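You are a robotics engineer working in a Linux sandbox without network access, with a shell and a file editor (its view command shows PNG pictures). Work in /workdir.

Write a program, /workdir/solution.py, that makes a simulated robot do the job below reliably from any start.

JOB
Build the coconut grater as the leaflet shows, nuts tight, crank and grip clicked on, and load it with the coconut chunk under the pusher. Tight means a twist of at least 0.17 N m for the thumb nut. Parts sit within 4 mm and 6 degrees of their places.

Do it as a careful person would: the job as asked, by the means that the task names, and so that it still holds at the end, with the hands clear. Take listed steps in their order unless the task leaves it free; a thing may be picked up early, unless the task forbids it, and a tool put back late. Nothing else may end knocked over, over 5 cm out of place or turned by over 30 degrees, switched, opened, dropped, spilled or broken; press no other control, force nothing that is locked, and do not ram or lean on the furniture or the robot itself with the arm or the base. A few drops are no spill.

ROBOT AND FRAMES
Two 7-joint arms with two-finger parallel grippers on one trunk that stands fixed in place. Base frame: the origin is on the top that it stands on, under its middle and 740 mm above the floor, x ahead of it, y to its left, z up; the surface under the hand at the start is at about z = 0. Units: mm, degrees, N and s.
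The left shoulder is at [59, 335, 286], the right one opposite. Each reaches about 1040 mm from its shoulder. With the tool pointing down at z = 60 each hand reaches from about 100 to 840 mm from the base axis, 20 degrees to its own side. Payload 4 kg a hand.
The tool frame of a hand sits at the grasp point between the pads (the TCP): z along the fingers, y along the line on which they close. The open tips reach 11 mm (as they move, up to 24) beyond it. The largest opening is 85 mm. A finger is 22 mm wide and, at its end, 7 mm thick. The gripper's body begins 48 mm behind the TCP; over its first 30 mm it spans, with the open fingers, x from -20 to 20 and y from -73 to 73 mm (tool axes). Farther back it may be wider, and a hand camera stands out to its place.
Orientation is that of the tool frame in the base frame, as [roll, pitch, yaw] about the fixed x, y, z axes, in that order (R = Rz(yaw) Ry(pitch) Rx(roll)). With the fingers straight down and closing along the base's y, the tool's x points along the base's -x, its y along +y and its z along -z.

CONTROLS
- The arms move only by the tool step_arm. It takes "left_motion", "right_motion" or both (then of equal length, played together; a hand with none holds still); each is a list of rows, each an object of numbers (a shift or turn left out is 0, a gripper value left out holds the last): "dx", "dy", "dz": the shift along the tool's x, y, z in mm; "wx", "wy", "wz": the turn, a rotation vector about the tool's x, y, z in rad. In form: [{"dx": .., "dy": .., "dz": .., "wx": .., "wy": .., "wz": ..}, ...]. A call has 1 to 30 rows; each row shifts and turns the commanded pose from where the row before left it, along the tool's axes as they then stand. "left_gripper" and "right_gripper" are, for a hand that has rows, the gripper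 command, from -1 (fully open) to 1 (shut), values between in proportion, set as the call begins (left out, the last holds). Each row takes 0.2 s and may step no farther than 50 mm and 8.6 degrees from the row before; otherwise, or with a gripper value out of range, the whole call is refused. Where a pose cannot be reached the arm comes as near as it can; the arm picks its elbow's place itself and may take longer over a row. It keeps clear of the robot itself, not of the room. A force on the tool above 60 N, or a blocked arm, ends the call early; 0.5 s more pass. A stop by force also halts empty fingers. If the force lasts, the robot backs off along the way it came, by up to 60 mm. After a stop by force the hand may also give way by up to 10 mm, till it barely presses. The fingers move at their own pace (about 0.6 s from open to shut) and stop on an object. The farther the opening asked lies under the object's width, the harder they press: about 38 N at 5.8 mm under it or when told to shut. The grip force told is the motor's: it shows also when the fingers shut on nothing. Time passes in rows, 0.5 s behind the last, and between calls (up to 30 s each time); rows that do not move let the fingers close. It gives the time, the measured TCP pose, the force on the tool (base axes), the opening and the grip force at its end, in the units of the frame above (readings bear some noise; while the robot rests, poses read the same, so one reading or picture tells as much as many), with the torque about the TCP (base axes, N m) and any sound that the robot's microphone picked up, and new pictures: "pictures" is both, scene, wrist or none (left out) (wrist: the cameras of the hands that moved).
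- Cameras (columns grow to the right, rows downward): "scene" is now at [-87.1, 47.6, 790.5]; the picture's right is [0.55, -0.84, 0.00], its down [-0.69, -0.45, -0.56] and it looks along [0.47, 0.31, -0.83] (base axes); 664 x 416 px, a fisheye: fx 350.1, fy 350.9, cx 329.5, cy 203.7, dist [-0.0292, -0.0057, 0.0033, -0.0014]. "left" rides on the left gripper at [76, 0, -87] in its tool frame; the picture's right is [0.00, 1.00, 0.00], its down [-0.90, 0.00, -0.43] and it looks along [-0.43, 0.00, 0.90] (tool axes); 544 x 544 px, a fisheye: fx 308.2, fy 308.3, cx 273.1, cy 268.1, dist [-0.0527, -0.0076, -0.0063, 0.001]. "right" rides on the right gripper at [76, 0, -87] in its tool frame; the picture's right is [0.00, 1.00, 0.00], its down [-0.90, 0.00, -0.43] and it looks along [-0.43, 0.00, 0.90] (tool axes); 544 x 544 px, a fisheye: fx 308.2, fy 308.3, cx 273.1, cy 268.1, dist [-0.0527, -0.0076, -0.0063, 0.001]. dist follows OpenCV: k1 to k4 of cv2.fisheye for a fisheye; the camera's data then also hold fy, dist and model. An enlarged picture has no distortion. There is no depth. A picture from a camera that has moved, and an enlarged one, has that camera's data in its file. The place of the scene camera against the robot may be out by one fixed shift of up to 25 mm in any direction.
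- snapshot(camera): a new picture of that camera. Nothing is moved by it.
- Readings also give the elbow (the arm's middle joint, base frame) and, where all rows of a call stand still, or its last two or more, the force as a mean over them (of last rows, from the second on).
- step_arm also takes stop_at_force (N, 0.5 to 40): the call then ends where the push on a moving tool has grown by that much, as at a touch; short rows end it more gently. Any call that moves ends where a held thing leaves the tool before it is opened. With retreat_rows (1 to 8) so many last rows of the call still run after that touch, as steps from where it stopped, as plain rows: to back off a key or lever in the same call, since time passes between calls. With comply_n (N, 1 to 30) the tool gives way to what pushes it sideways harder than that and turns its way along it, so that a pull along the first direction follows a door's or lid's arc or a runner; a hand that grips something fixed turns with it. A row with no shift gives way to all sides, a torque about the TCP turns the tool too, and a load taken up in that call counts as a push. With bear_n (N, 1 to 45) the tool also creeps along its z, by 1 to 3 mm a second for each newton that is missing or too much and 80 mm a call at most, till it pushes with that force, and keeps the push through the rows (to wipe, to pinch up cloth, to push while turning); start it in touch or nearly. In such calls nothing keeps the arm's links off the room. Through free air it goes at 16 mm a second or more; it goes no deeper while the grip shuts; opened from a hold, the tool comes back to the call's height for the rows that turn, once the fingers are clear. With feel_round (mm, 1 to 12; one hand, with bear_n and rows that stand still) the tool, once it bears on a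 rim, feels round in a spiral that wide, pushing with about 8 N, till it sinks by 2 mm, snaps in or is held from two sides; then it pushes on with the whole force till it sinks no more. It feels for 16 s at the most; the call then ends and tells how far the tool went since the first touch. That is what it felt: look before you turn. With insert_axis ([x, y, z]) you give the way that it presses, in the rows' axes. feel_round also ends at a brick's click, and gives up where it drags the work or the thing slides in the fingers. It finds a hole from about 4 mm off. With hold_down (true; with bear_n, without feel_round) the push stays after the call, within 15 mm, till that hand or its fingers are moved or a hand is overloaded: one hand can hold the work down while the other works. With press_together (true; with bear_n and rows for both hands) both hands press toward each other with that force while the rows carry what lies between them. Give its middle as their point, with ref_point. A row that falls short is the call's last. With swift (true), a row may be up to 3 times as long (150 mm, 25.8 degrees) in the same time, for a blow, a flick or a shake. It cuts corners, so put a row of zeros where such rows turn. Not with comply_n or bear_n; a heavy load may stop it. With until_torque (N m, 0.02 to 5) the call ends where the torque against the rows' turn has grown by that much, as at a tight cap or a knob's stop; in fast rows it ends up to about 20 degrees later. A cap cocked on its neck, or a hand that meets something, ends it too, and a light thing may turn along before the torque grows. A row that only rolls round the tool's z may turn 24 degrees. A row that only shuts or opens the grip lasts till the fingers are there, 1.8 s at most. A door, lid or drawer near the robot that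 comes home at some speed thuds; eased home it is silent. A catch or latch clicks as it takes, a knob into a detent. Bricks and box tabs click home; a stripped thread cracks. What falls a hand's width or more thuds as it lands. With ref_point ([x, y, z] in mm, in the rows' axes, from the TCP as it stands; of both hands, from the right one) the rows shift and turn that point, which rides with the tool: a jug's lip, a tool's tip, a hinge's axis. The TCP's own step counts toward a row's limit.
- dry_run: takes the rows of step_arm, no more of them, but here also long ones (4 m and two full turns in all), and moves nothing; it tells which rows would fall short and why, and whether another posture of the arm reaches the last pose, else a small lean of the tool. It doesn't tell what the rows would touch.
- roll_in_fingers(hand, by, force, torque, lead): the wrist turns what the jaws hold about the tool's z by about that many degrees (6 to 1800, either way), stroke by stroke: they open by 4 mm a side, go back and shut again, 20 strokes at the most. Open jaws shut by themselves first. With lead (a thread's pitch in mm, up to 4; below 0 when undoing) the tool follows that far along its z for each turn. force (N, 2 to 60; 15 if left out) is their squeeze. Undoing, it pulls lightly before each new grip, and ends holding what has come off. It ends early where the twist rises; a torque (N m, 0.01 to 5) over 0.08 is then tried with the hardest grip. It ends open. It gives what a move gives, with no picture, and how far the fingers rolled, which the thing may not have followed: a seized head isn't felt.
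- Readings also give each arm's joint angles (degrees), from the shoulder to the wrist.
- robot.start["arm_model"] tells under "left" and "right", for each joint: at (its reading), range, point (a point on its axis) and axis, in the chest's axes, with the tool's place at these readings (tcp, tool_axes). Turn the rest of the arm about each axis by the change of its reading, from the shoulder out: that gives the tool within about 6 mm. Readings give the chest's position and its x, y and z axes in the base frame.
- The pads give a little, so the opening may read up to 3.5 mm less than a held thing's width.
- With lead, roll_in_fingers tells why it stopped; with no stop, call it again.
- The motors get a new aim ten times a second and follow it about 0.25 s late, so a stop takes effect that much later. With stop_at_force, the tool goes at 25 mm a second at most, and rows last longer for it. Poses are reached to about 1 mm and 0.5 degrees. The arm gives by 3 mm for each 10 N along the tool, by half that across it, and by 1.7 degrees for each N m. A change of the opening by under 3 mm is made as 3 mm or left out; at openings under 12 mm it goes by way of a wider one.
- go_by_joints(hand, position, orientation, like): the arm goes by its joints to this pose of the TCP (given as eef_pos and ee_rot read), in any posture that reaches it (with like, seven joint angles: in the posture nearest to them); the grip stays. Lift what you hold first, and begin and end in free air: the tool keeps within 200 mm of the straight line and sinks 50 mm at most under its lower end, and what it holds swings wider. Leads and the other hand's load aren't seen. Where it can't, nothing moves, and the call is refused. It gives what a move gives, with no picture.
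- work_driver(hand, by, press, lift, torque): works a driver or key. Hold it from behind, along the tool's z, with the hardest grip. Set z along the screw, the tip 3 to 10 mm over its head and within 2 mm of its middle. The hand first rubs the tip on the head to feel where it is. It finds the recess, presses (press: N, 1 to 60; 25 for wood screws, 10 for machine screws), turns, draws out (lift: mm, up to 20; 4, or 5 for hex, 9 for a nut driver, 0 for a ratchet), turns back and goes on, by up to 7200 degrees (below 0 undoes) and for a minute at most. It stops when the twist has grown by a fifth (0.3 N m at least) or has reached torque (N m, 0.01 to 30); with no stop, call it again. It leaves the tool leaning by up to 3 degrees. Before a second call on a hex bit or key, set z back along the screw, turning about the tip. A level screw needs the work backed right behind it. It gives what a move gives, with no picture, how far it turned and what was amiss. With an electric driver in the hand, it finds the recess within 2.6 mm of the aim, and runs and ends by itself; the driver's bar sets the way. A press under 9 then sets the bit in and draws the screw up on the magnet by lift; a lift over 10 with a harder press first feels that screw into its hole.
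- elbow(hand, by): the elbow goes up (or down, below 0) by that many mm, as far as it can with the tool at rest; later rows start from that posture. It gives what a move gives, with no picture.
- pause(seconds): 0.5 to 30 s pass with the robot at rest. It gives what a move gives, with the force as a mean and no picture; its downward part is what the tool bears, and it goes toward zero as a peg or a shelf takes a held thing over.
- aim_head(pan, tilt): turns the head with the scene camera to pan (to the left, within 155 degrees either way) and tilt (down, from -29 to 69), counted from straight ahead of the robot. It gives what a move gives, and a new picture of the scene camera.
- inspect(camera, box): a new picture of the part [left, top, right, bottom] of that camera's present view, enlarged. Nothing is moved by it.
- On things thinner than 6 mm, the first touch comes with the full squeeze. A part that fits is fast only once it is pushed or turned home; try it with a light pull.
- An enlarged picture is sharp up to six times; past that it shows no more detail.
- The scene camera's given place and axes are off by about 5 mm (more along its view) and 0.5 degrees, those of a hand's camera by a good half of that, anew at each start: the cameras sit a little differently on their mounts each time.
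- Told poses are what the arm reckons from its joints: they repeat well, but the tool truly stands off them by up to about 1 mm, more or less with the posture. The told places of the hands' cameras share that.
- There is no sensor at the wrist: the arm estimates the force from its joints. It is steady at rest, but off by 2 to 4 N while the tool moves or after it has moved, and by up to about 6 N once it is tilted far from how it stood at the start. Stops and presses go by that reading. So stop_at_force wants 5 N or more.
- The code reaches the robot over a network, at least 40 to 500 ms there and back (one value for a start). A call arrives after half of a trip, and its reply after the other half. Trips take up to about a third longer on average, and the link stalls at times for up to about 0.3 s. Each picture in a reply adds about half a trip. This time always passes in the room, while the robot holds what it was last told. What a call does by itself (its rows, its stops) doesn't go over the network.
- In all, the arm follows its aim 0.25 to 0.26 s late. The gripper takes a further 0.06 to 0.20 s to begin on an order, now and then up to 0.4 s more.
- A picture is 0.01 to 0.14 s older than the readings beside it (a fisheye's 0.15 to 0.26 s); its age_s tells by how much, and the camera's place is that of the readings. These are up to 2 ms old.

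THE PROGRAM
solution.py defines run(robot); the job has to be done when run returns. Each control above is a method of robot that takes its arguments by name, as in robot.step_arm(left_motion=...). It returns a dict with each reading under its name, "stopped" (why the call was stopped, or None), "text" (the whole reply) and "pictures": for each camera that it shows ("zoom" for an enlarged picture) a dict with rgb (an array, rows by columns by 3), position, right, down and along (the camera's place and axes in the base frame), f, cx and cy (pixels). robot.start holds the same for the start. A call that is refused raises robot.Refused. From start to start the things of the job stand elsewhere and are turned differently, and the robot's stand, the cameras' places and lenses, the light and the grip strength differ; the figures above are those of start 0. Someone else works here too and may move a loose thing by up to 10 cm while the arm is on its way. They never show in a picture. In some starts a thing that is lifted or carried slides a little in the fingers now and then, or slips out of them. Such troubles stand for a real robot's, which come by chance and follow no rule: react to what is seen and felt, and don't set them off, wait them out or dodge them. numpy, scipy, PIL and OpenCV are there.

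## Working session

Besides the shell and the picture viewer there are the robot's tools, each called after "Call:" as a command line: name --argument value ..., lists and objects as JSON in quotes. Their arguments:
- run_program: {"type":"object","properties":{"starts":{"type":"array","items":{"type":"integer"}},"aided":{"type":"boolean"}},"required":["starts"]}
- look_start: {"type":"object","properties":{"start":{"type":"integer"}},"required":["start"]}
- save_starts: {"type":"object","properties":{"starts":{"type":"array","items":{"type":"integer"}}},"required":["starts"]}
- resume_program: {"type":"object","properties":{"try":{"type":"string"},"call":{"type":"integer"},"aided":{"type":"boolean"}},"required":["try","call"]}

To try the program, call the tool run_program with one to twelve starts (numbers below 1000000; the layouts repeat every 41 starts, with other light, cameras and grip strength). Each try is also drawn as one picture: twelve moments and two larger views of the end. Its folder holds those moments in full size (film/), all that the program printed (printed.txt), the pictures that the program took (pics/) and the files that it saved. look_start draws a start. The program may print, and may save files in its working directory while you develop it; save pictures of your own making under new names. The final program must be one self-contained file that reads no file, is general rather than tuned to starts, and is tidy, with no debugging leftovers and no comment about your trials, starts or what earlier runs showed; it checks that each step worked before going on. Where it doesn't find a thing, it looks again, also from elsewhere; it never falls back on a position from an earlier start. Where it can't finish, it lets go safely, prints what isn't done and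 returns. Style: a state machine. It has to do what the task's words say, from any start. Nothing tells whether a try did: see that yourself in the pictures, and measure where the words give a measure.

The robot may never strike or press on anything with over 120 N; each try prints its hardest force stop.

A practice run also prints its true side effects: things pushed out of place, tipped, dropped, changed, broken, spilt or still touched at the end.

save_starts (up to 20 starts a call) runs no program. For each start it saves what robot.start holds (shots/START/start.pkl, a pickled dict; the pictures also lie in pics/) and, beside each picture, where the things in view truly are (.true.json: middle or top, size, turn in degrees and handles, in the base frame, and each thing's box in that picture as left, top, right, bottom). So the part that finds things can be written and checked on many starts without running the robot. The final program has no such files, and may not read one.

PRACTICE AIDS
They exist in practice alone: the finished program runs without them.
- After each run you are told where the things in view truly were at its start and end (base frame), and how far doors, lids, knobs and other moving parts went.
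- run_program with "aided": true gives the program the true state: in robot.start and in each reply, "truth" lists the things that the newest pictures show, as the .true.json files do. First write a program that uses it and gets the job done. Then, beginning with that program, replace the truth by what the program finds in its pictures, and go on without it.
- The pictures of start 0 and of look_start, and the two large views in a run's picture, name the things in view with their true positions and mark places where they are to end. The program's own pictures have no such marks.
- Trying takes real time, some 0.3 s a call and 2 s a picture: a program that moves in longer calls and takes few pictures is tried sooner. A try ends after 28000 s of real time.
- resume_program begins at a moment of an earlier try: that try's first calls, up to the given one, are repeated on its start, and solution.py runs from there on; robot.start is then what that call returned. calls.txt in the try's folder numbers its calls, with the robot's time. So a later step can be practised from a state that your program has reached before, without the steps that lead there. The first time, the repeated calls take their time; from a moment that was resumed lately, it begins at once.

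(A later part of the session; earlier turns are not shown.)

View /workdir/pics/a.jpg

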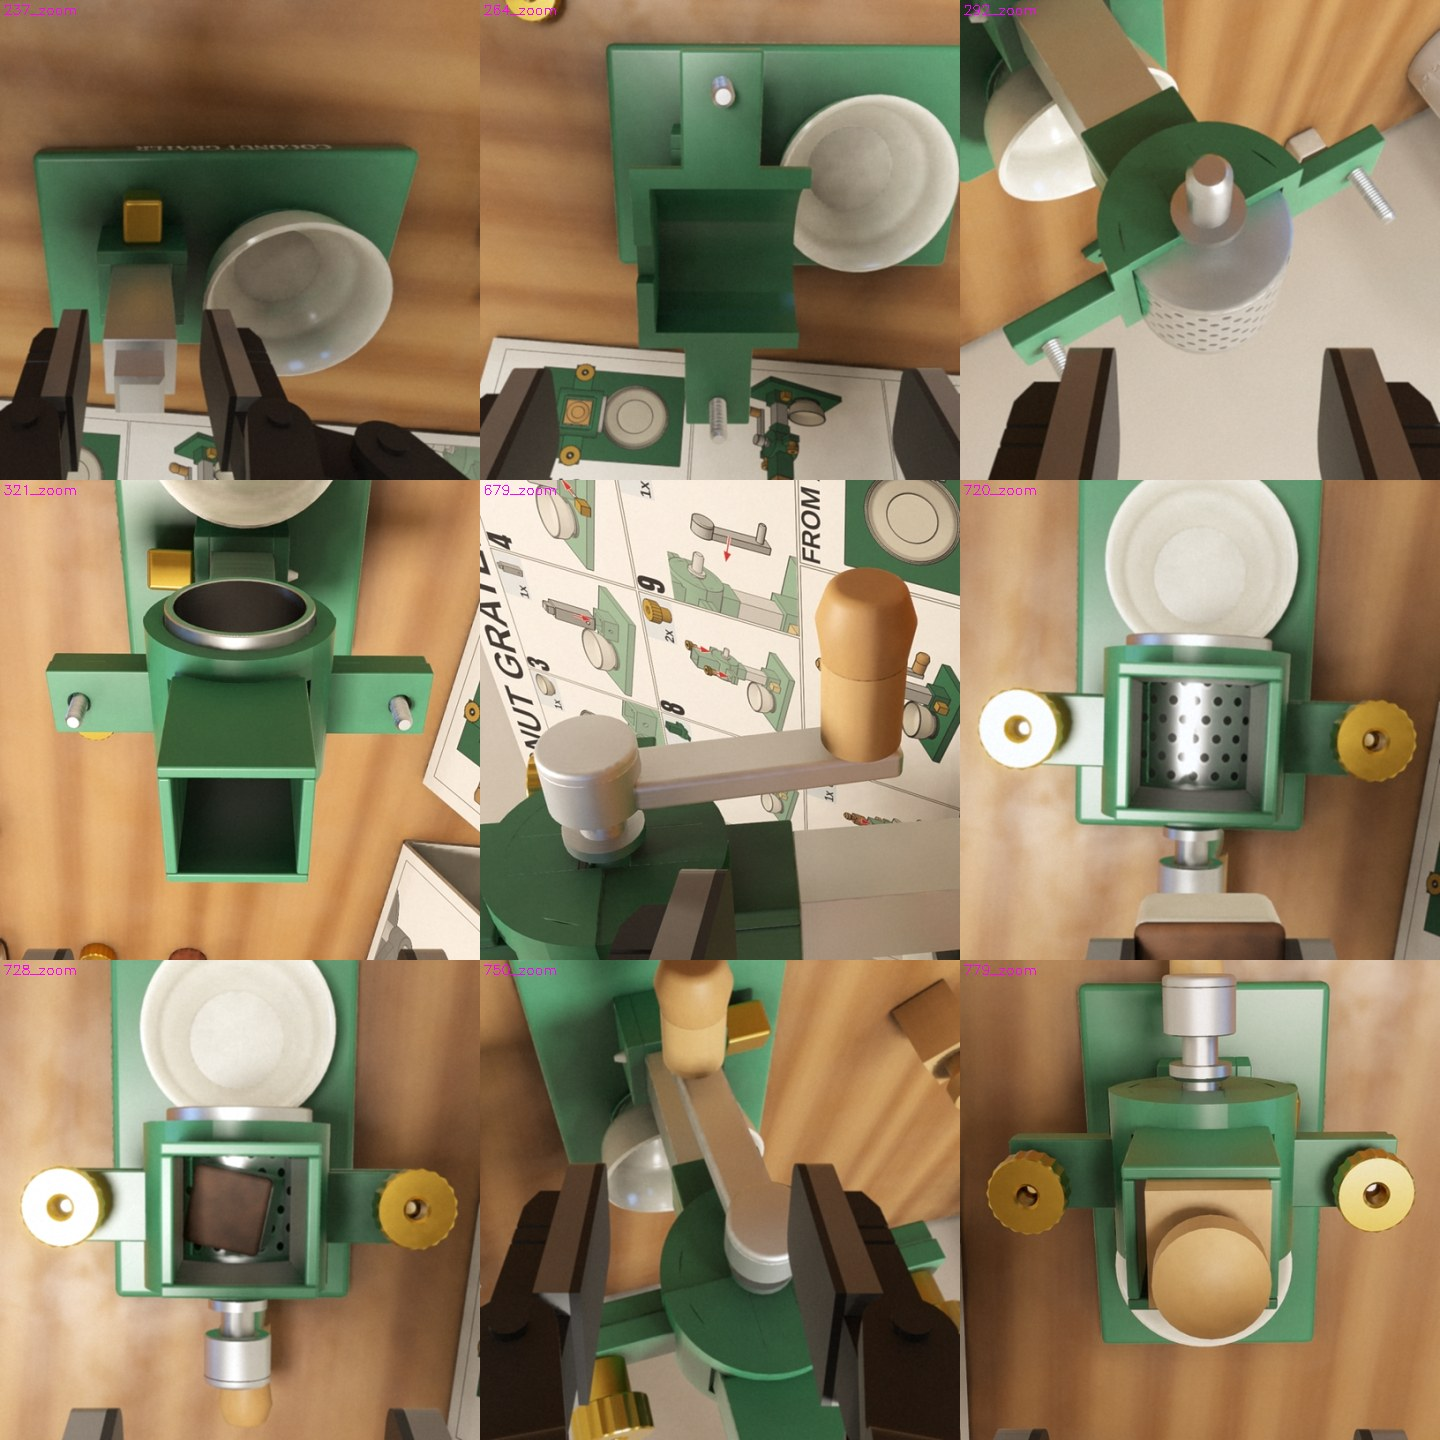

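```bash
cd /workdir && cat dev/hook.py | head -150; grep -h -i "audit" runs/058_start98/log.txt | tail -5
```

```text
# ================= dev hook =================
import pickle, base64, traceback, time as _time, zlib, io
from PIL import Image
np.set_printoptions(precision=1,suppress=True,linewidth=200)
def wrap(d): return (d+180)%360-180
DEV=dict(calls=0,pics=0,link=None,verbose=False,truth={},quiet=False)
LOG=open('log.txt','w',buffering=1)
def P(*a): print('[%d %.0fs]'%(DEV['calls'],DEV['link'].readings['time']),*a,file=LOG)
_print=print
def print(*a,**k):
    if k: return _print(*a,**k)
    _print('[%d]'%DEV['calls'],*a); P('!!',*a)
    import sys; e=sys.exc_info()[1]
    if e is not None and not isinstance(e,Mishap): _print(traceback.format_exc()[-700:]); DEV['bugs']=DEV.get('bugs',0)+1
def show(T):
    return '%s rpy%s'%(T[:3,3].round(1),Rotation.from_matrix(T[:3,:3]).as_euler('xyz',degrees=True).round(1))
def delta(A,B):
    return 'd%s r%s'%((B[:3,3]-A[:3,3]).round(1),np.degrees(Rotation.from_matrix(B[:3,:3]@A[:3,:3].T).as_rotvec()).round(1))
_call=Link.call
def call(self,control,**a):
    t0=self.readings['time']; q0={h:np.array(self.readings[h+'_joint angles']) for h in('left','right')}
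    try: r=_call(self,control,**a)
    except Exception as e:
        P('REFUSED',control,str(e)[:60],a.get('hand',''),q0.get(a.get('hand'),''),np.round(a.get('like',0)),np.round(a.get('position',0))); raise
    DEV['calls']+=1
    extra=[l[:90] for l in r['text'].split('\n') if not l.startswith(('time','left_','right_','chest','head','left joints','right joints','truth'))]
    if control=='go_by_joints':
        h=a['hand']; q=np.array(r[h+'_joint angles'])
        if DEV['verbose'] or r['stopped'] or abs(q-a['like']).max()>4 or 'heard' in r['text']: P('  go',h,'dq %.0f'%abs(q-q0[h]).max(),'off %.1f'%abs(q-a['like']).max(),q.round(),r[h+'_eef_pos'],extra)
    elif control=='step_arm':
        for h in('left','right'):
          if h+'_motion' in a:
            if DEV['state']=='INSERT':
                arm=DEV['job'].arm; e=(arm.tool-arm.aim)[:3,3]; w=DEV['job'].part.inward; P('  lag',(e-w*(e@w)).round(1),'%.1f'%(e@w),'%.1f deg'%gap(arm.tool,arm.aim)[1])
            if extra or r['stopped'] or DEV['verbose'] or 'stop_at_force' in a or DEV['state'] in('CLICK','TURN_CRANK') or (DEV['state']=='GRASP' and r[h+'_grip_force']>3):
                P('  step',h,len(a[h+'_motion']),{k[-7:]:round(v,2) if isinstance(v,float) else v for k,v in a.items() if 'motion' not in k},r[h+'_eef_pos'],'F',r[h+'_wrist_force'],'w',r[h+'_grip_width'],r[h+'_grip_force'],extra or '')
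    elif control not in('inspect','snapshot','aim_head'):
        h=a.get('hand','left')
        P('  ',control,'pos',r[h+'_eef_pos'],r[h+'_ee_rot'],'w',r[h+'_grip_width'],extra)
    return r
Link.call=call
def overlay(view,items):
    im=view.rgb.copy()
    for shape,T,col in items:
        p,_,s=shape.outline(apply(inverse(T),view.eye),700); w=apply(T,p); w=w[unhidden(w,view.eye,view.screens)]
        for u in view.project(w):
            if 0<=u[0]<im.shape[1]-1 and 0<=u[1]<im.shape[0]-1: im[int(round(u[1])),int(round(u[0]))]=col
    return im
_locate=locate
def near_truth(name,mid):
    ts=[t for t in DEV['link'].readings.get('truth',[]) if t['name'].endswith(name) and 'top' not in t['name'] and 'mill' not in t['name']]
    if not ts: return ''
    t=min(ts,key=lambda t:np.linalg.norm(t['centre']-mid)); return 'err%s y%s t%s'%((mid-t['centre']).round(1),t.get('yaw'),t.get('tilt'))
def locate(views,shape,guess,spread,frame=None,**k):
    T,s=_locate(views,shape,guess,spread,frame,**k); DEV.setdefault('scores',[]).append((T,s))
    job=DEV.get('job'); name=next((p.kind.label for p in job.scene.parts if p.kind.shape.pieces is shape.pieces),'group').split()[-1]
    if not DEV['quiet']:
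        DEV['pics']+=1
        P('  locate',name+('PEG' if shape.focus else ''),'%.2f'%s,delta(guess,T),near_truth(name,apply(T,(shape.low+shape.high)/2)),'#%d'%DEV['pics'])
        Image.fromarray(overlay(views[0],[(shape,T,(0,0,255))])).save('L%03d_%s.jpg'%(DEV['pics'],name),quality=85)
    return T,s
_recognise=recognise
def recognise(view,blob,wanted):
    DEV['quiet']=True; s=_recognise(view,blob,wanted); DEV['quiet']=False; DEV['pics']+=1
    name=s.kind.label.split()[-1] if s else 'none'
    P('  blob',blob.mean(0)[:2].round(),len(blob),name,'%.2f'%s.merit if s else '',near_truth(name,s.middle) if s else '','#%d'%DEV['pics'])
    Image.fromarray(overlay(view,[(s.kind.shape,s.pose,(0,0,255))] if s else [])).save('R%03d_%s.jpg'%(DEV['pics'],name),quality=80)
    return s
_prop_up=prop_up
def prop_up(view,sighting,supports):
    DEV['quiet']=True; s=_prop_up(view,sighting,supports); DEV['quiet']=False
    if s is not sighting:
        DEV['pics']+=1; name=s.kind.label.split()[-1]
        P('  propped',name,'%.2f>%.2f'%(sighting.merit,s.merit),'tilt %.0f'%angle_between(s.pose[:3,2],Z),near_truth(name,s.middle),'#%d'%DEV['pics'])
        Image.fromarray(overlay(view,[(s.kind.shape,s.pose,(0,0,255))])).save('R%03d_p%s.jpg'%(DEV['pics'],name),quality=80)
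    return s
_swing=Job.sight_swing
def sight_swing(self,view,crank):
    DEV['quiet']=True; DEV['scores']=[]; r=_swing(self,view,crank); DEV['quiet']=False; DEV['pics']+=1
    P('  swing',r,'%.1f'%crank.swung,' '.join('%.0f:%.0f'%(heading((inverse(crank.ideal)@T)[:3,0]),100*s) for T,s in DEV['scores']),near_truth('crank',crank.middle),'#%d'%DEV['pics'])
    Image.fromarray(overlay(view,[(crank.kind.shape,crank.pose,(0,0,255))])).save('L%03d_swing.jpg'%DEV['pics'],quality=85)
    return r
Job.sight_swing=sight_swing
_preference=preference
def preference(*a):
    v=_preference(*a); P('  preference %.0f'%v); return v
_merit_of=merit_of
def merit_of(*a):
    v=_merit_of(*a)
    if not DEV['quiet']: P('  merit %.2f'%v)
    return v
def fixed(job):
    d={('cls',k):v for k,v in globals().items() if isinstance(v,type)}
    d['link',]=job.link
    for a in job.arms: d['chain',a.side]=a.chain; d['lens',a.side]=a.lens
    for p in job.scene.parts:
        d['kind',p.kind.label]=p.kind
        for i,g in enumerate(p.kind.grasps): d['grasp',p.kind.label,i]=g
    d['shut',]=SHUT
    for i,g in enumerate(CHUTE_GRASPS): d['chute',i]=g
    for i,g in enumerate(CRANK_PIN_GRASPS): d['crankpin',i]=g
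    return d
def save_state(job,state):
    ids={id(v):k for k,v in fixed(job).items()}
    class Pk(pickle.Pickler):
        def persistent_id(s,o): return repr(ids[id(o)]) if id(o) in ids else None
    b=io.BytesIO(); Pk(b,2).dump(dict(state=state.name,calls=DEV['calls'],job=vars(job),heard=job.link.heard,readings={k:v for k,v in job.link.readings.items() if k not in('pictures','text')}))
    open('state_%04d_%s.pkl'%(DEV['calls'],state.name),'wb').write(zlib.compress(b.getvalue()))
def load_state(job,data):
    objs={repr(k):v for k,v in fixed(job).items()}
    class Up(pickle.Unpickler):
        def persistent_load(s,k): return objs[k]
    d=Up(io.BytesIO(zlib.decompress(data))).load(); vars(job).update(d['job']); DEV['calls']=d['calls']; DEV['readings']=d.get('readings'); job.link.heard=d['heard']
    for p,q in zip(job.scene.parts,leaflet()):
        for k in('seat','travel','play','turns','peg','slack'): setattr(p,k,getattr(q,k))
    for pl in [job.plan,job.helper]+job.plans:
        if pl: vars(pl).setdefault('path',None)
    for p in job.scene.parts:
        if p.lost and p.pose is not None and p.trace is None: p.trace=p.middle
    for a in job.arms: vars(a).setdefault('shunned',[]); vars(a).setdefault('balked',None)
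    return State[d['state']]
def wrap_states(cls):
    for st in State:
        n=st.name.lower()
        if hasattr(cls,n):
            def make(f,st):
                def g(self):
                    DEV['state']=st.name
                    if st.name in('CHOOSE','GRASP','CARRY','ALIGN','INSERT','SCREW','CLICK','VERIFY','RECOVER','STEADY','SEARCH','FINISH','TURN_CRANK','RELEASE','GO_TO_CRANK','MAP','STUDY'): save_state(self,st)
                    pl=self.plan
                    P(st.name,self.part.kind.label if self.part and st.name not in('CHOOSE','STUDY','SEARCH') else '',
                      '%s %.1f %s'%(pl.arm.side,pl.price,pl.arm.tool[:3,2].round(2).tolist()) if st.name in('GRASP','ALIGN','SET_DOWN') else '')
                    if DEV.get('stop') and DEV['stop'](self,st): return State.DONE
                    if DEV.get('bugs',0)>1 or self.mishaps>DEV.get('mishaps',9) or _time.process_time()>DEV.get('cpu',900) or self.link.readings['time']>DEV.get('simtime',2600):
                        print('DEV LIMIT'); return State.DONE
                    if st.name=='SEARCH':
                        DEV['searches']=DEV.get('searches',0)+1
                        if DEV['searches']>14: print('DEV LIMIT searches'); return State.DONE
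                    return f(self)
                return g
            setattr(cls,n,make(getattr(cls,n),st))
class Resumed:
    def __init__(s,robot,first):
        s.__dict__['r']=robot; s.__dict__['start']={**first,**robot.start,'pictures':first['pictures']}
    def __getattr__(s,n): return getattr(s.r,n)
def run(robot):
    cls=globals().get('DevJob',Job); wrap_states(cls)
    blob=globals().get('BLOB') and pickle.loads(zlib.decompress(base64.b64decode(BLOB)))
    if blob: robot=Resumed(robot,blob['first'])
[675 1301s] audit bowl[-1,1,0] y108 t0 post[-1,1,0] y0 t0 pin[0,-1,0] y1 t3 cradle[-1,1,0] y0 t0 drum[-2,1,1] y-89 t90 hood[0,0,1] y0 t0 nut[-1,1,1] y-79 t0 nut[-2,1,1] y-46 t0 crank[-2,2,0] y97 t90 grip[-2,3,1] y-89 t90 chunk[-4,0,0] y-94 t1 pusher[-1,-1,1] y90 t1
```

```bash
cd /workdir && wc -l src/*.py && grep -n -i "chunk" src/*.py | cut -c1-220
```

```text
    97 src/a_geom.py
   154 src/b_shapes.py
   295 src/c_parts.py
   206 src/d_view.py
   153 src/e_room.py
   188 src/f_arm.py
   234 src/g_plan.py
   276 src/h2_survey.py
   242 src/h_scene.py
   416 src/i_choice.py
   223 src/j_body.py
   623 src/k_job.py
  3107 total
src/a_geom.py:1:"""Builds the coconut grater as its leaflet shows, and loads it with the chunk under the pusher.
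src/c_parts.py:278:        'chunk': Kind(
src/c_parts.py:279:            'coconut chunk', [('white', 0), ('brown', 20.7)], 0.88,
src/h_scene.py:119:    chunk = Part(kinds['chunk'], hood, shift(0, 0, 24.5), 54, fastening='drops', play=(3.5, 3.5, 1.2, 5, 5, 6), slack=10)
src/h_scene.py:121:    return [base, bowl, post, pin, cradle, drum, hood, *nuts, crank, grip, chunk, pusher]
```

```bash
cd /workdir && sed -n 150,220p dev/hook.py; for r in runs/05[268]_start*; do echo -n "$(basename $r) "; grep -h "audit" $r/log.txt | tail -1 | grep -o "chunk.*"; echo; done | grep -v '^$'
```

```text
    if blob: robot=Resumed(robot,blob['first'])
    else:
        first=dict(robot.start); first['pictures']={k:{**v,'rgb':np.zeros_like(v['rgb'])} for k,v in first['pictures'].items()}; first.pop('truth',None)
        pickle.dump(first,open('first.pkl','wb'))
    job=cls(robot); DEV['job']=job; DEV['link']=job.link
    if blob: pickle.dump(blob['first'],open('first.pkl','wb'))
    t=_time.process_time()
    try:
        if blob:
            st=load_state(job,blob['state'])
            if hasattr(job,'resumed'): st=job.resumed(st) or st
            job.run(st)
        else: job.run()
    except Exception: print(traceback.format_exc()[-900:])
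    _print('drops',sum('TESTDROP' in l for l in open('log.txt')))
    P('end; cpu %.0f s'%(_time.process_time()-t)); save_state(job,State.DONE)
    if 'truth' in job.link.readings: audit(job)
def audit(job):
    ts=job.link.call('snapshot',camera='scene').get('truth',[]); sc=job.scene
    b=[t for t in ts if t['name'].endswith('base')]
    if not b: return P('audit: no base')
    B=shift(*b[0]['centre'][:2],0)@turn(Z,b[0]['yaw']); sc.base.pose=B; out=[]
    for p in sc.parts[1:]:
        name=p.kind.label.split()[-1]; c=[t for t in ts if t['name'].endswith(name) and 'top' not in t['name'] and 'mill' not in t['name']]
        if not c or not p.fitted: out.append(name+' ?'); continue
        want=apply(p.ideal,p.kind.shape.middle); t=min(c,key=lambda t:np.linalg.norm(t['centre']-want))
        out.append('%s%s y%.0f t%s'%(name,((t['centre']-want)@B[:3,:3]).round().astype(int).tolist(),wrap(t['yaw']-b[0]['yaw']),t['tilt']))
    P('audit',' '.join(out).replace(', ',','))
052_start44 chunk[3,0,0] y-180 t2 pusher[0,1,1] y0 t2
052_start46 chunk[2,4,0] y177 t1 pusher[2,2,1] y90 t1
052_start51 chunk[1,4,1] y-93 t3 pusher[-1,-2,1] y-90 t3
052_start52 chunk ? pusher ?
052_start54 chunk[5,-1,0] y-177 t3 pusher[1,-1,1] y90 t3
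052_start56 chunk[1,4,1] y0 t4 pusher[1,-1,1] y90 t4
052_start57 chunk ? pusher ?
052_start59 chunk[0,0,0] y-86 t2 pusher[2,-2,1] y0 t2
052_start66 chunk ? pusher ?
052_start67 chunk[-1,-3,0] y90 t3 pusher[1,-3,1] y179 t3
052_start68 chunk ? pusher ?
052_start69 chunk[0,0,0] y-180 t2 pusher[-1,-1,1] y-1 t2
056_start107 chunk[3,2,0] y-179 t2 pusher[1,1,1] y0 t2
056_start82 chunk[-1,2,0] y-4 t0 pusher[1,2,1] y-91 t0
056_start83 chunk[1,3,0] y179 t8 pusher ?
056_start84 chunk[-1,-1,0] y0 t2 pusher[0,-1,1] y-180 t2
056_start86 chunk[1,3,0] y-90 t1 pusher[0,2,1] y-180 t1
056_start88 chunk[6,-5,1] y1 t1 pusher[2,-1,1] y-90 t1
056_start89 chunk[0,-4,0] y-89 t4 pusher[1,-3,1] y-180 t4
056_start90 chunk[2,-1,1] y-6 t1 pusher[0,2,1] y90 t1
056_start91 chunk[2,3,0] y172 t2 pusher[1,2,1] y91 t2
056_start93 chunk[-1,-3,0] y177 t2 pusher[-2,-1,1] y90 t2
056_start94 chunk[-3,-4,0] y-90 t0 pusher[0,2,1] y90 t0
056_start96 chunk[2,-4,0] y-178 t3 pusher[2,-2,1] y-180 t3
058_start100 chunk[-1,4,1] y-175 t1 pusher[1,-1,1] y0 t1
058_start101 chunk[-1,-3,1] y89 t1 pusher[3,2,1] y-90 t1
058_start102 chunk[-4,0,0] y0 t1 pusher[0,-1,1] y-90 t1
058_start103 chunk[-4,4,0] y-95 t2 pusher[0,2,1] y-91 t2
058_start104 chunk ? pusher ?
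058_start105 chunk[-4,2,1] y91 t3 pusher[-1,2,1] y90 t3
058_start106 chunk[0,-3,0] y6 t5 pusher[1,-2,1] y90 t5
058_start108 chunk[0,-3,0] y-90 t5 pusher[1,-2,1] y90 t5
058_start109 chunk[1,3,0] y88 t1 pusher[1,2,1] y-89 t1
058_start112 chunk[3,-6,0] y92 t1 pusher[1,-3,1] y90 t1
058_start98 chunk[-4,0,0] y-94 t1 pusher[-1,-1,1] y90 t1
058_start99 chunk[-3,-6,1] y1 t1 pusher[1,-1,1] y179 t1
```

```bash
cd /workdir && cat src/k_job.py
```

```text
# ----------------------------------------------------------------------------
# The job, as a state machine.
# ----------------------------------------------------------------------------

class State(Enum):
    START = auto()
    SURVEY = auto()
    SEARCH = auto()
    STUDY = auto()
    MAP = auto()
    CHOOSE = auto()
    APPROACH = auto()
    NUDGE = auto()
    GRASP = auto()
    SHIFT_BASE = auto()
    LIFT = auto()
    CARRY = auto()
    SET_DOWN = auto()
    STEADY = auto()
    ALIGN = auto()
    INSERT = auto()
    SCREW = auto()
    CLICK = auto()
    RELEASE = auto()
    VERIFY = auto()
    GO_TO_CRANK = auto()
    TURN_CRANK = auto()
    RECOVER = auto()
    FINISH = auto()
    DONE = auto()


class Job:
    MOST_MISHAPS = 30
    NUT_TORQUE = 0.24

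    def __init__(self, robot):
        self.scene = Scene()
        self.body = Body(robot, self.scene)
        self.scout = Scout(self.body, self.scene)
        self.link, self.arms = self.body.link, self.body.arms
        self.part = self.plan = self.home = self.free_force = self.base_origin = self.base_goal = self.helper = None
        self.plans = []
        self.mishaps = self.turnings = 0

    def run(self, state=State.START):
        while state is not State.DONE:
            try:
                state = getattr(self, state.name.lower())()
            except Exception as mishap:
                print(f'{state.name.lower()}: {mishap}')
                self.mishaps += 1
                excess = self.mishaps - self.MOST_MISHAPS
                state = State.RECOVER if excess < 4 else State.FINISH if excess < 7 else State.DONE
        left = [part.kind.label for part in self.scene.parts if not part.fitted]
        print('Not done: ' + ', '.join(left) if left else 'The grater is built and loaded.')

    @property
    def arm(self):
        return self.plan.arm

    # ----- What the states share -----

    def sight(self, view, part, guess, spread, laden=False):
        """Looks for a part near a guess, if laden with all that is fitted on it; tells how well it matches."""
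        group, kind = (self.scene.group(part), self.scene.appearance(part)) if laden else ([part], part.kind)
        frame = guess if part.fitted and part.host else None
        found, score = locate([self.scene.screened(view, *group)], kind.shape, guess, spread, frame)
        if score > 0.55 * part.kind.par:
            self.scene.move(part, found)
        return score / part.kind.par

    def sight_seated(self, view, part, slack=0.0):
        """Looks for a fitted part within its play on its seat; the crank may also stand at another angle."""
        spread = (*np.maximum(part.play[:5], slack), 0 if part.kind.turned else max(part.play[5], slack))
        if part.swings and not self.sight_swing(view, part):
            return 0.0
        return self.sight(view, part, part.target @ turn(Z, part.swung if part.swings else 0), spread, True)

    def sight_swing(self, view, crank):
        """Looks for the crank's handle at every angle that it may have; tells whether one of them stands out."""
        shape = self.scene.appearance(crank).shape.about(self.scene.grip.peg_middle, 38)
        view = self.scene.screened(view, *self.scene.group(crank))
        tried = [locate([view], shape, T, (0.8, 0.8, 1.2, 0, 0, 4), T, seeds=1) for T in crank.swing_range()]
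        found, score = max(tried, key=lambda entry: entry[1])
        clear = score > max([0.45] + [other + 0.1 for T, other in tried if gap(T, found)[1] > 18])
        if clear:
            self.scene.move(crank, found)
        return clear

    def sight_peg(self, arm, part):
        """Looks closely at the peg that the part goes onto, and sets the host by it; tells how well it matches."""
        host = part.host
        view = arm.look(apply(host.pose, part.peg_middle + part.peg * np.array([X, -X, Y, -Y, Z, -Z])))
        freedom = ((0.6, 0.6, 1.2, 0, 0, 2), host.pose) if host.swings else ((1.5, 1.5, 0.4, 0, 0, 0), None)
        found, score = locate([self.scene.screened(view, host)], host.kind.shape.about(part.peg_middle, part.peg), host.pose, *freedom)
        if score > 0.5:
            self.scene.move(host, found)
        return score

    def sight_hold(self, view):
        """Finds how the part lies in the fingers; tells whether that is still near enough to the grasp meant.

        A tip that would swing along the line of sight is taken to be where it was gripped, until it misses its hole.
        """
        part, arm = self.part, self.arm
        if not self.holding():
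            raise Mishap(f'the {part.kind.label} has left the fingers')
        part.pose = arm.tool @ part.held
        view = self.scene.screened(view, part)
        pinch, shape, tip = arm.tool @ shift(0, 0, tip_reach(arm.width) - 8), part.kind.shape, part.kind.tip
        end = apply(part.pose, tip[0] if tip else shape.middle)
        blind = bool(tip) and abs(unit(np.cross(pinch[:3, 1], end - pinch[:3, 3])) @ unit(end - view.eye)) > 0.91
        found, score = locate([view], shape, part.pose, (1.5, 0.7, 1, 1, 0.2 if blind else 2, 1), pinch)
        sag = np.cross(pinch[:3, 1], unit(np.cross(pinch[:3, 1], Z)))
        for slide, enough, gain in ((0 * Z, 0.85, 0.08), (18 * sag, 0.7, 0.2), (18 * pinch[:3, 2], 0.7, 0.2)):
            if score < enough * part.kind.par:
                slid, better = locate([view], shape, moved(part.pose, slide), (6, 0.7, 7, 1, 17, 1), pinch, seeds=6)
                found, score = (slid, better) if better > score + gain else (found, score)
        if tip:
            tipped, score = locate([view], shape.about(*tip), found, (0.15, 0.7, 0.15, 0.7, 0.2 if blind else 5, 0.7), pinch)
            found = tipped if score > 0.6 else found
        part.pose, part.held = found, inverse(arm.tool) @ found
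        arm.load = cover(part.kind.solids, part.held)
        distance, angle = gap(pinch, found @ self.plan.grasp.tool @ inverse(arm.tool) @ pinch)
        return distance < 4.5 and angle < 9 and not (blind and part.misses)

    def holding(self):
        return self.arm.width > max(self.plan.grasp.width - 4, 2) and self.arm.reading('grip_force') > 5

    def let_go(self, lean=np.zeros(3)):
        """Opens the fingers where they are, or leaning by so much on the part, and draws them back."""
        arm, tool = self.arm, moved(self.arm.tool, lean)
        arm.follow(paced(arm.aim, tool, 4) + [tool])
        arm.set_jaws(self.plan.grasp.opening)
        self.part.held, arm.load, arm.way_out = None, np.zeros((0, 4)), [tool @ LOOK]
        arm.glide(tool @ shift(0, 0, -30), stride=10)
        arm.glide(tool @ LOOK)
        arm.way_out = []

    def let_go_of_chute(self):
        if self.helper:
            arm, grasp, self.helper = self.helper.arm, self.helper.grasp, None
            tool = self.scene.hood.ideal @ grasp.tool
            if gap(arm.tool, tool)[0] < 15:
                arm.follow(paced(arm.aim, tool, 4) + [tool])
            arm.set_jaws(grasp.opening)
            arm.back_out()

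    def push_on(self, most):
        """Pushes the part one step harder, giving way to the sides and rocking it so that it cannot jam.

        Tells whether the push is still under the most, and the part's seat has not given way.
        """
        part, arm, way = self.part, self.arm, self.part.inward
        force = arm.force - self.free_force
        push = -force @ way
        if push > most or (arm.tool - self.home)[:3, 3] @ way > 13:
            return False
        sideways = force + push * way
        sideways *= 0.2 * max(1 - 3 / max(np.linalg.norm(sideways), 1), 0)
        aim = pose(arm.aim[:3, 3] + 2.5 * way + sideways, (self.home @ inverse(arm.tool) @ arm.aim)[:3, :3])
        pivot, sway = part.held @ shift(0, 0, part.travel / 2), np.radians(np.clip(push / 8, 0, 3))
        rocks = [aim @ pivot @ from_twist(sway * np.array([0, 0, 0, c, 0.5 * s, 1.5 * s])) @ inverse(pivot)
                 for c, s, _ in map(level, range(0, 361, 45))]
        return not arm.follow([aim] + (rocks if push > 10 else []) + [aim] * 3)

    def lead_round(self):
        """Leads the crank's handle round to where it hangs, and on by as much as a stiff crank lags behind."""
        arm, crank, offsets = self.arm, self.scene.grip.host, handle_arc(self.scene.grip)
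        arc = [moved(arm.aim, offset - offsets[0]) for offset in offsets]
        rows = [T for A, B in zip(arc, arc[1:]) for T in paced(A, B, 4.5)]
        if not arm.follow(rows + rows[-1:], stop_at_force=35) and self.holding():
            onward = unit(offsets[-1] - offsets[-2])
            beyond = moved(arm.aim, onward * np.clip(-arm.force @ onward - 1.5, 0, 10))
            arm.follow(paced(arm.aim, beyond, 3) + [beyond])
            self.scene.move(crank, crank.pose @ turn(Z, -crank.swung))

    def lose(self, part):
        part.lost, part.trace, self.scout.sightings = True, part.middle, []

    def fail(self, what):
        self.part.failures.append((self.arm.side, self.plan.grasp))
        raise Mishap(f'the {self.part.kind.label} {what}')

    # ----- Finding the parts -----

    def start(self):
        """Parks the arms, finds how their cameras sit, and from them the table's edges."""
        ys = [arm.tool[1, 3] for arm in self.arms]
        self.scene.furnish(np.linspace(min(-425, ys[1] - 90), max(442, ys[0] + 90), 6), np.full(6, 490.0))
        if not self.body.park_both():
            raise Mishap('the arms find no way to their rests')
        for arm in self.arms:
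            if arm.width < OPEN - 2:
                arm.set_jaws(OPEN)
            if not arm.calibrate():
                print(f'the {arm.side} camera is used as told')
        self.scene.furnish(*table_edges([self.scout.overview(arm) for arm in self.arms]))
        return State.SURVEY

    def survey(self):
        """Looks over the whole table for the parts, and for how high everything else stands."""
        overviews = [self.scout.look_over(target, 470, Z) for target in self.scene.lookouts]
        if sum(overview is not None for overview in overviews) < 5:
            raise Mishap('the table cannot be looked over')
        self.scene.heights = heights([overview for overview in overviews if overview], self.scene.area)
        self.scout.assign()
        return State.CHOOSE

    def search(self):
        """Looks for a missing part: where it was last, on the plate, then all over the table, from above and aslant."""
        scene, scout = self.scene, self.scout
        part = next(part for part in scene.parts if part.lost)
        slants = [Z, apply(turn(X, 30), Z), apply(turn(X, -30), Z)]
        places, first = scene.lookouts, []
        if part.trace is not None:
            last = np.append(part.trace[:2], 20)
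            places = sorted(places, key=lambda place: np.linalg.norm(place - last))
            first = [partial(scout.look_over, last, 420, slant, True) for slant in slants[:2]]
        looks = [partial(scout.look_over, place, 430, slant, part.trace is not None or slant is not Z)
                 for slant in slants for place in places]
        if first and scene.base.known:
            sides = [partial(scout.look_over_plate, scene.base.pose[:3, :3] @ slant)
                     for slant in ((0.3, -1, 1.4), (0.3, 1, 1.4), (-0.4, 0, 1.4))]
            looks = sides + looks if np.linalg.norm(last - scene.base.middle) < 230 else looks + sides
            if part is scene.due and np.linalg.norm((apply(part.target, part.kind.shape.middle) - last)[:2]) < 45:
                first.insert(1, partial(scout.look_at_seat, part))
        for look in first + looks:
            if scout.assign() or not part.lost:
                return State.CHOOSE
            look()
        return State.CHOOSE if scout.assign() else State.FINISH

    def study(self):
        doubtful = [part for part in self.scene.parts if part.doubtful]
        part = min(doubtful, key=lambda p: min(np.linalg.norm(arm.tool[:3, 3] - p.middle) + 200 * arm.resting for arm in self.arms))
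        genuine = self.scout.study(part)
        part.doubtful, part.rivals = False, []
        if not genuine:
            self.scene.decoys.append(Sighting(part.kind, part.pose))
            part.lost = True
            self.scene.sort_clutter()
            raise Mishap(f'what was taken for the {part.kind.label} is something else')
        return State.CHOOSE

    def map(self):
        self.scene.due.mapped = True
        self.scout.map_round(self.scene.due)
        return State.CHOOSE

    # ----- Fetching -----

    def errands(self):
        """The parts that might be moved next, each with the plans for it, the most pressing first."""
        scene, due = self.scene, self.scene.due

        def fetch(parts):
            return ((part, Planner(scene, part, self.arms).fetch_plans()) for part in parts)

        if due is scene.bowl and not scene.base.checked:
            self.base_origin = self.base_origin if scene.base.moves else scene.base.pose
            self.base_goal = better_base(scene, self.arms, self.base_origin) if scene.base.moves < 2 else None
            scene.base.checked = True
        if self.base_goal is not None:
            yield from fetch(in_the_way(scene, self.base_goal) + [scene.base])
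            self.base_goal = None
        yield from fetch(p for p in scene.parts if not (p.fitted or p is due or p.checked) and cornered(scene, p, self.arms))
        if not due.unreached:
            yield from fetch([due])
            yield from fetch(blockers(scene, due, self.arms))
        yield due, Planner(scene, due, self.arms).rescue_plans()
        if due.mapped:
            yield from fetch([due] * due.unreached + [p for p in neighbours(scene, due) if not p.moves])

    def choose(self):
        if any(part.doubtful for part in self.scene.parts):
            return State.STUDY
        if any(part.lost for part in self.scene.parts):
            return State.SEARCH
        grip = self.scene.grip
        askew, tries = (4, 4) if grip.fitted else (10, 2)
        if grip.host.fitted and abs(grip.host.swung) > askew and self.turnings < tries:
            return State.GO_TO_CRANK
        for part, self.plans in self.errands() if self.scene.due else ():
            if self.plans:
                self.part = part
                return State.APPROACH
        return State.MAP if self.scene.due and not self.scene.due.mapped else State.FINISH

    def approach(self):
        for self.plan in self.plans:
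            if self.body.reach(self.arm, self.plan.first):
                self.part.unreached = False
                return State.NUDGE if self.plan.grasp is SHUT else State.GRASP
            self.part.failures.append((self.arm.side, self.plan.grasp))
        self.part.unreached = not self.part.unreached
        raise Mishap(f'there is no way to the {self.part.kind.label}')

    def nudge(self):
        """Pushes a cornered part a short way out with the fingers shut."""
        part, arm = self.part, self.arm
        _, start, end, _ = self.plan.path
        part.moves += 1
< truncated lines 305-318 >
...o steps, looking before each, and grips it."""
        part, arm, grasp = self.part, self.arm, self.plan.grasp
        arm.set_jaws(grasp.opening)
        arm.way_out = [arm.tool]
        for slack, least in ((4, 0.66), (1.2, 0.55)):
            if self.sight(arm.look(part.corners()), part, part.pose, on_table(part.kind, part.pose, slack, 1.3 * slack)) < least:
                self.lose(part)
                self.fail('is not where it was')
            tool = part.pose @ self.plan.turned @ grasp.tool
            if slack > 2:
                arm.glide(tool @ shift(0, 0, -45))
        if arm.feel(tool, 10) and gap(arm.tool, tool)[0] > 2:
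            self.lose(part)
            self.fail('or something beside it met the fingers')
        arm.set_jaws(grasp.width - 3 if part.kind.delicate else 0)
        if not self.holding():
            arm.follow([arm.aim] * 2)
        if not self.holding() or arm.width > grasp.width + (4 if grasp.fitting else 10):
            self.lose(part)
            self.fail('is not between the fingers')
        if part is self.scene.base:
            return State.SHIFT_BASE
        arm.way_out = [moved(arm.aim, (self.plan.path[2] - self.plan.path[1])[:3, 3])]
        part.pose = part.pose @ self.plan.turned
        part.held = inverse(arm.tool) @ part.pose
        arm.load = cover(part.kind.solids, part.held)
        return State.LIFT

    def shift_base(self):
        """Slides the base a little, to where there is room for the crank."""
        base, arm = self.part, self.arm
        goal = self.base_goal @ inverse(base.pose) @ arm.aim
        arm.follow(paced(arm.aim, moved(arm.aim, 3 * Z), 2) + paced(moved(arm.aim, 3 * Z), moved(goal, 3 * Z), 4) + [goal] * 2)
        self.scene.move(base, self.base_goal)
        self.base_goal, base.doubtful = None, True
        base.moves += 1
        self.let_go()
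        self.sight(arm.look(base.corners()), base, base.pose, (14, 14, 0, 0, 0, 8))
        for part in self.scene.parts:
            part.checked = False
        return State.CHOOSE

    def lift(self):
        top = self.arm.way_out[0]
        self.arm.glide(between(self.arm.aim, top, [0.2])[0], stride=8)
        self.arm.glide(top)
        self.arm.way_out = []
        return State.CARRY

    def carry(self):
        """Takes the part over its seat, or over a free spot if it has to be gripped anew."""
        part, arm, grasp = self.part, self.arm, self.plan.grasp
        firm = self.sight_hold(arm.look(part.corners(arm.tool @ part.held)))
        fitting = grasp.fitting and firm and part.misses < 4 and self.scene.base.known and self.mishaps < self.MOST_MISHAPS
        for plan in Planner(self.scene, part, self.arms).carry_plans(arm, replace(grasp, tool=inverse(part.held), fitting=fitting)):
            if self.body.reach(arm, plan.first):
                self.plan = replace(plan, grasp=grasp)
                return State.SET_DOWN if plan.spot is not None else State.STEADY if plan.helper else State.ALIGN
        part.misses += 2
        self.fail('cannot be carried on')

    def set_down(self):
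        part, arm = self.part, self.arm
        before = part.held
        self.sight_hold(arm.look(part.corners(arm.tool @ part.held)))
        if gap(before, part.held)[1] > 8:
            return State.CARRY
        spot = self.plan.spot @ self.plan.turned
        tool = spot @ inverse(part.held)
        arm.way_out = [arm.tool]
        arm.glide(moved(tool, 25 * Z))
        arm.feel(moved(tool, -2 * Z), 7, 3.5)
        part.pose, part.checked, part.misses = spot, False, 0
        part.moves += 1
        self.let_go()
        if self.sight(arm.look(part.corners()), part, spot, on_table(part.kind, spot, 6, 10)) < 0.66:
            self.lose(part)
        return State.CHOOSE if self.mishaps < self.MOST_MISHAPS and part.moves < 10 else State.FINISH

    # ----- Fitting -----

    def steady(self):
        """The other hand grips the chute, which squares the grater's head, and bears down on it."""
        arm, base = self.plan.helper.arm, self.scene.base
        plan = next((plan for plan in self.steadyings(arm) if self.body.travel(arm, plan.first)), None)
        if plan is None:
            self.part.misses += 1
            self.fail('leaves the other hand no way to the chute')
        arm.set_jaws(plan.grasp.opening)
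        self.sight_base(arm)
        self.scene.move(base, moved(base.pose, -base.pose[2, 3] * Z))
        tool = self.scene.hood.ideal @ plan.grasp.tool
        self.helper, arm.way_out = plan, [arm.tool]
        arm.glide(tool @ shift(0, 0, -45))
        if arm.feel(tool, 10) and gap(arm.tool, tool)[0] > 4:
            raise Mishap('the fingers met the chute')
        arm.set_jaws(0)
        if abs(arm.width - plan.grasp.width) > 4:
            raise Mishap('the chute is not between the fingers')
        arm.follow([moved(tool, -depth * Z) for depth in (2, 4, 6, 8, 8)])
        return State.TURN_CRANK if self.part.fitted else State.ALIGN

    def steadyings(self, arm):
        """The plan for the other hand, then others that also keep clear of the working arm."""
        yield self.plan.helper
        beside = arm_solids(self.arm, self.plan.first, self.plan.last)
        yield from (plan for plan in steady_plans(self.scene, self.part, arm)
                    if room_in(arm, np.array([plan.first, plan.last]), beside)[0].min() > 15)

    def sight_base(self, arm):
        """Checks that the grater stands where it did, and follows it if it has slid; tells how well it matches."""
        base = self.scene.base
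        view = arm.look(base.corners())
        merit = self.sight(view, base, base.pose, base.play)
        if merit < 0.55 and self.sight(view, base, base.pose, (12, 12, 0, 0, 0, 6), True) > 0.55:
            merit = self.sight(view, base, base.pose, base.play)
        return merit

    def align(self):
        """Finds how the part lies in the fingers and, from there or from close by, where its seat is."""
        part, arm, host, other = self.part, self.arm, self.part.host, self.body.other(self.arm)
        held, target, hover = part.held, part.target, arm.aim
        if not self.sight_hold(arm.look(part.corners(arm.tool @ held))) or gap(held, part.held)[1] > 5:
            self.let_go_of_chute()
            return State.CARRY
        merits = [1.0 if self.helper else self.sight_base(arm)]
        if part.peg:
            arm.way_out = [hover]
            arm.glide(peek(arm, part, self.scene.around() + self.scene.built() + arm_solids(other, other.joints)))
            part.pose = arm.tool @ part.held
        view = arm.look(np.concatenate([host.extent(), part.corners(part.target)]))
        merits += [self.sight_seated(view, p) for p in host.lineage[1:]]
        merits.append(self.sight(view, host, host.pose, (0.7, 0.7, 0.3, 0.3, 0.3, 0 if host.kind.turned else 0.7)))
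        if part.peg:
            self.sight_peg(arm, part)
            arm.glide(hover)
        if max(merits) < 0.55:
            self.lose(self.scene.base)
            raise Mishap('the grater is not where it was')
        if gap(target, part.target)[0] > 15:
            raise Mishap(f'the {host.kind.label} has moved')
        return State.INSERT

    def insert(self):
        """Feels the part into its seat; after two misses it aims a little aside, first along the line of sight."""
        part, arm, way, base = self.part, self.arm, self.part.inward, self.scene.base
        across = unit(np.cross(way, part.target[:3, 3] - (arm.tool @ arm.camera)[:3, 3]))
        along = np.cross(across, way)
        aside = 1.4 * np.array([0 * way, 0 * way, along, -along, across, -across])[part.tries % 6]
        turned = self.plan.turned @ turn(Z, STROKE if part.fastening == 'screws' else 0)

        def path():
            self.home = moved(part.target @ turned @ inverse(part.held), aside)
            return fit_path(part, self.home)[:3]

        hover, before, end = path()
        arm.way_out = [hover]
        arm.glide(before)
        arm.way_out = [before, hover]
        if part.host is base:
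            stood, part.pose = base.pose, arm.tool @ part.held
            if self.sight_base(arm) < 0.45 or gap(stood, base.pose)[0] > 8:
                raise Mishap('the base has moved')
            _, before, end = path()
        self.link.heard, self.free_force = '', arm.force
        near, beyond = moved(end, -3 * way), moved(end, (0 if part.fastening == 'drops' else 4) * way)
        rows = paced(arm.aim, before, 3) + paced(before, near, 2.5 if part.fastening == 'screws' else 3.5) + paced(near, beyond, 1.2)
        arm.follow(rows, stop_at_force=8)
        short = (end - arm.tool)[:3, 3] @ way
        if not self.holding() or short > {'screws': 8, 'clicks': 6}.get(part.fastening, 5):
            part.misses, part.tries = part.misses + 1, part.tries + 1
            self.fail(f'stopped {short:.0f} mm short of its seat')
        if part.fastening == 'rests' and short > 0:
            arm.follow(paced(arm.aim, moved(arm.aim, (short + 0.5) * way), 1.5))
        return {'screws': State.SCREW, 'clicks': State.CLICK}.get(part.fastening, State.RELEASE)

    def screw(self):
        """Runs the nut down in light strokes that slip when it is snug, then tightens it to a measured twist."""
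        part, arm, opening = self.part, self.arm, self.plan.grasp.width + 8
        height = (self.home - arm.tool)[:3, 3] @ part.inward
        square = moved(part.target @ self.plan.turned @ self.plan.grasp.tool, -part.inward * (height - 1.5))

        def at(*shares):
            return [square @ turn(Z, STROKE * share) for share in shares]

        arm.follow(paced(arm.aim, *at(-1), 2) + at(-1, -2 / 3, -1 / 3, 0, 1 / 3, 2 / 3, 1))
        for strokes in (43, 8, 8, 16):
            for _ in range(strokes):
                arm.follow(between(arm.aim, *at(-1), (0, 1 / 3, 2 / 3, 1)), opening)
                arm.follow(at(-1, -1 / 3, 1 / 3, 1), self.plan.grasp.width - 2.5)
            arm.follow(at(1, 1 / 3, -1 / 3, -1, -1), opening)
            reply = self.link.call('roll_in_fingers', hand=arm.side, by=1.7 * STROKE, torque=self.NUT_TORQUE, lead=1)
            arm.aim = arm.tool
            tight = 'rose to the torque' in reply['text']
            if tight:
                break
        arm.glide(*at(0))
        if not tight:
            self.let_go()
            part.pose = moved(part.target, -part.inward * height)
            self.fail('does not get tight')
        return State.RELEASE

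    def click(self):
        """Pushes harder step by step until the part snaps on; the grip then leads the crank to where it hangs."""
        part, arm = self.part, self.arm
        for _ in range(22):
            if 'snap' in self.link.heard or not self.push_on(46):
                break
        arm.follow(paced(arm.aim, self.home, 4) + [self.home] * 2)
        if 'snap' not in self.link.heard and not arm.feel(moved(self.home, -9 * part.inward), 8, 2):
            part.misses += 2
            self.fail('does not click on')
        if part.host.swings and 1.5 < abs(part.host.swung) < 15:
            self.lead_round()
        return State.RELEASE

    def release(self):
        part = self.part
        part.pose = part.target @ (self.plan.turned if part.swings else np.eye(4))
        self.let_go(part.inward * (2 if part.fastening == 'slides' else 0))
        part.fitted = True
        self.let_go_of_chute()
        return State.VERIFY

    def seated(self, view):
        """Tells whether the picture shows the part on its seat."""
        part = self.part
        for p in part.host.lineage[1:]:
            self.sight_seated(view, p)
        return self.sight_seated(view, part, 1.5) > 0.6 and gap(part.pose, part.target)[0] < part.slack

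    def verify(self):
        """Looks whether the part is on its seat: from where the hand is, then from above, then aslant."""
        part, arm = self.part, self.arm
        rise = 8 if part.fastening == 'drops' else 1.5
        for slant in (None, Z, *(part.host.pose[:3, :3] @ unit((1, side, rise)) for side in (1, -1))):
            arm = arm if slant is None else self.body.see(part.middle, 290, [slant])
            if arm and self.seated(arm.look(np.concatenate([part.extent(), part.host.extent()]))):
                return State.CHOOSE
        part.fitted = False
        self.lose(part)
        self.fail('is not on its seat')

    def go_to_crank(self):
        self.part = self.scene.grip.host
        self.turnings += 1
        for self.plan in Planner(self.scene, self.part, self.arms).swing_plans():
            if self.body.reach(self.arm, self.plan.first):
                return State.STEADY
        return State.CHOOSE

    def turn_crank(self):
        """Takes the crank by its handle and leads it round till it hangs."""
        grip, crank, arm, grasp = self.scene.grip, self.part, self.arm, self.plan.grasp
        swung = crank.swung
        arm.set_jaws(grasp.opening)
        if self.seated(arm.look(np.concatenate([crank.extent(), crank.host.extent()]))) and abs(crank.swung - swung) < 10:
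            tool = pose(grip.target[:3, 3], grip.ideal[:3, :3]) @ self.plan.turned @ grasp.tool
            arm.way_out = [arm.tool]
            arm.glide(tool @ shift(0, 0, -40))
            arm.feel(tool, 10)
            arm.set_jaws(grasp.width - 4)
            if self.holding():
                self.lead_round()
            self.let_go()
            self.seated(arm.look(np.concatenate([crank.extent(), crank.host.extent()])))
        self.let_go_of_chute()
        return State.CHOOSE

    # ----- Mishaps, and the end -----

    def recover(self):
        """Gets the hands clear, and goes on with what is still held or else with a fresh look."""
        part = self.part
        for arm in self.arms:
            arm.aim = arm.tool
        if self.scene.heights is None:
            return State.START if self.mishaps < 3 else State.FINISH
        if part and part.held is not None and not self.holding():
            part.pose = moved(self.arm.tool @ part.held, -(self.arm.tool[2, 3] - 20) * Z)
            part.held, self.arm.load = None, np.zeros((0, 4))
            self.lose(part)
        if self.plan:
            if part.held is None:
                self.arm.set_jaws(self.plan.grasp.opening)
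            if not self.arm.back_out() and part.held is not None:
                self.part.pose = self.arm.tool @ part.held
                self.let_go()
            self.let_go_of_chute()
        if part and part.held is not None:
            return State.CARRY
        return State.CHOOSE if self.mishaps < self.MOST_MISHAPS else State.FINISH

    def finish(self):
        """Lowers what is still held till it touches down, lets go of everything and parks the arms."""
        self.let_go_of_chute()
        if self.part and self.part.held is not None:
            self.arm.feel(moved(self.arm.tool, -self.arm.tool[2, 3] * Z), 7)
            self.let_go()
        self.body.park_both()
        return State.DONE


def run(robot):
    Job(robot).run()
```

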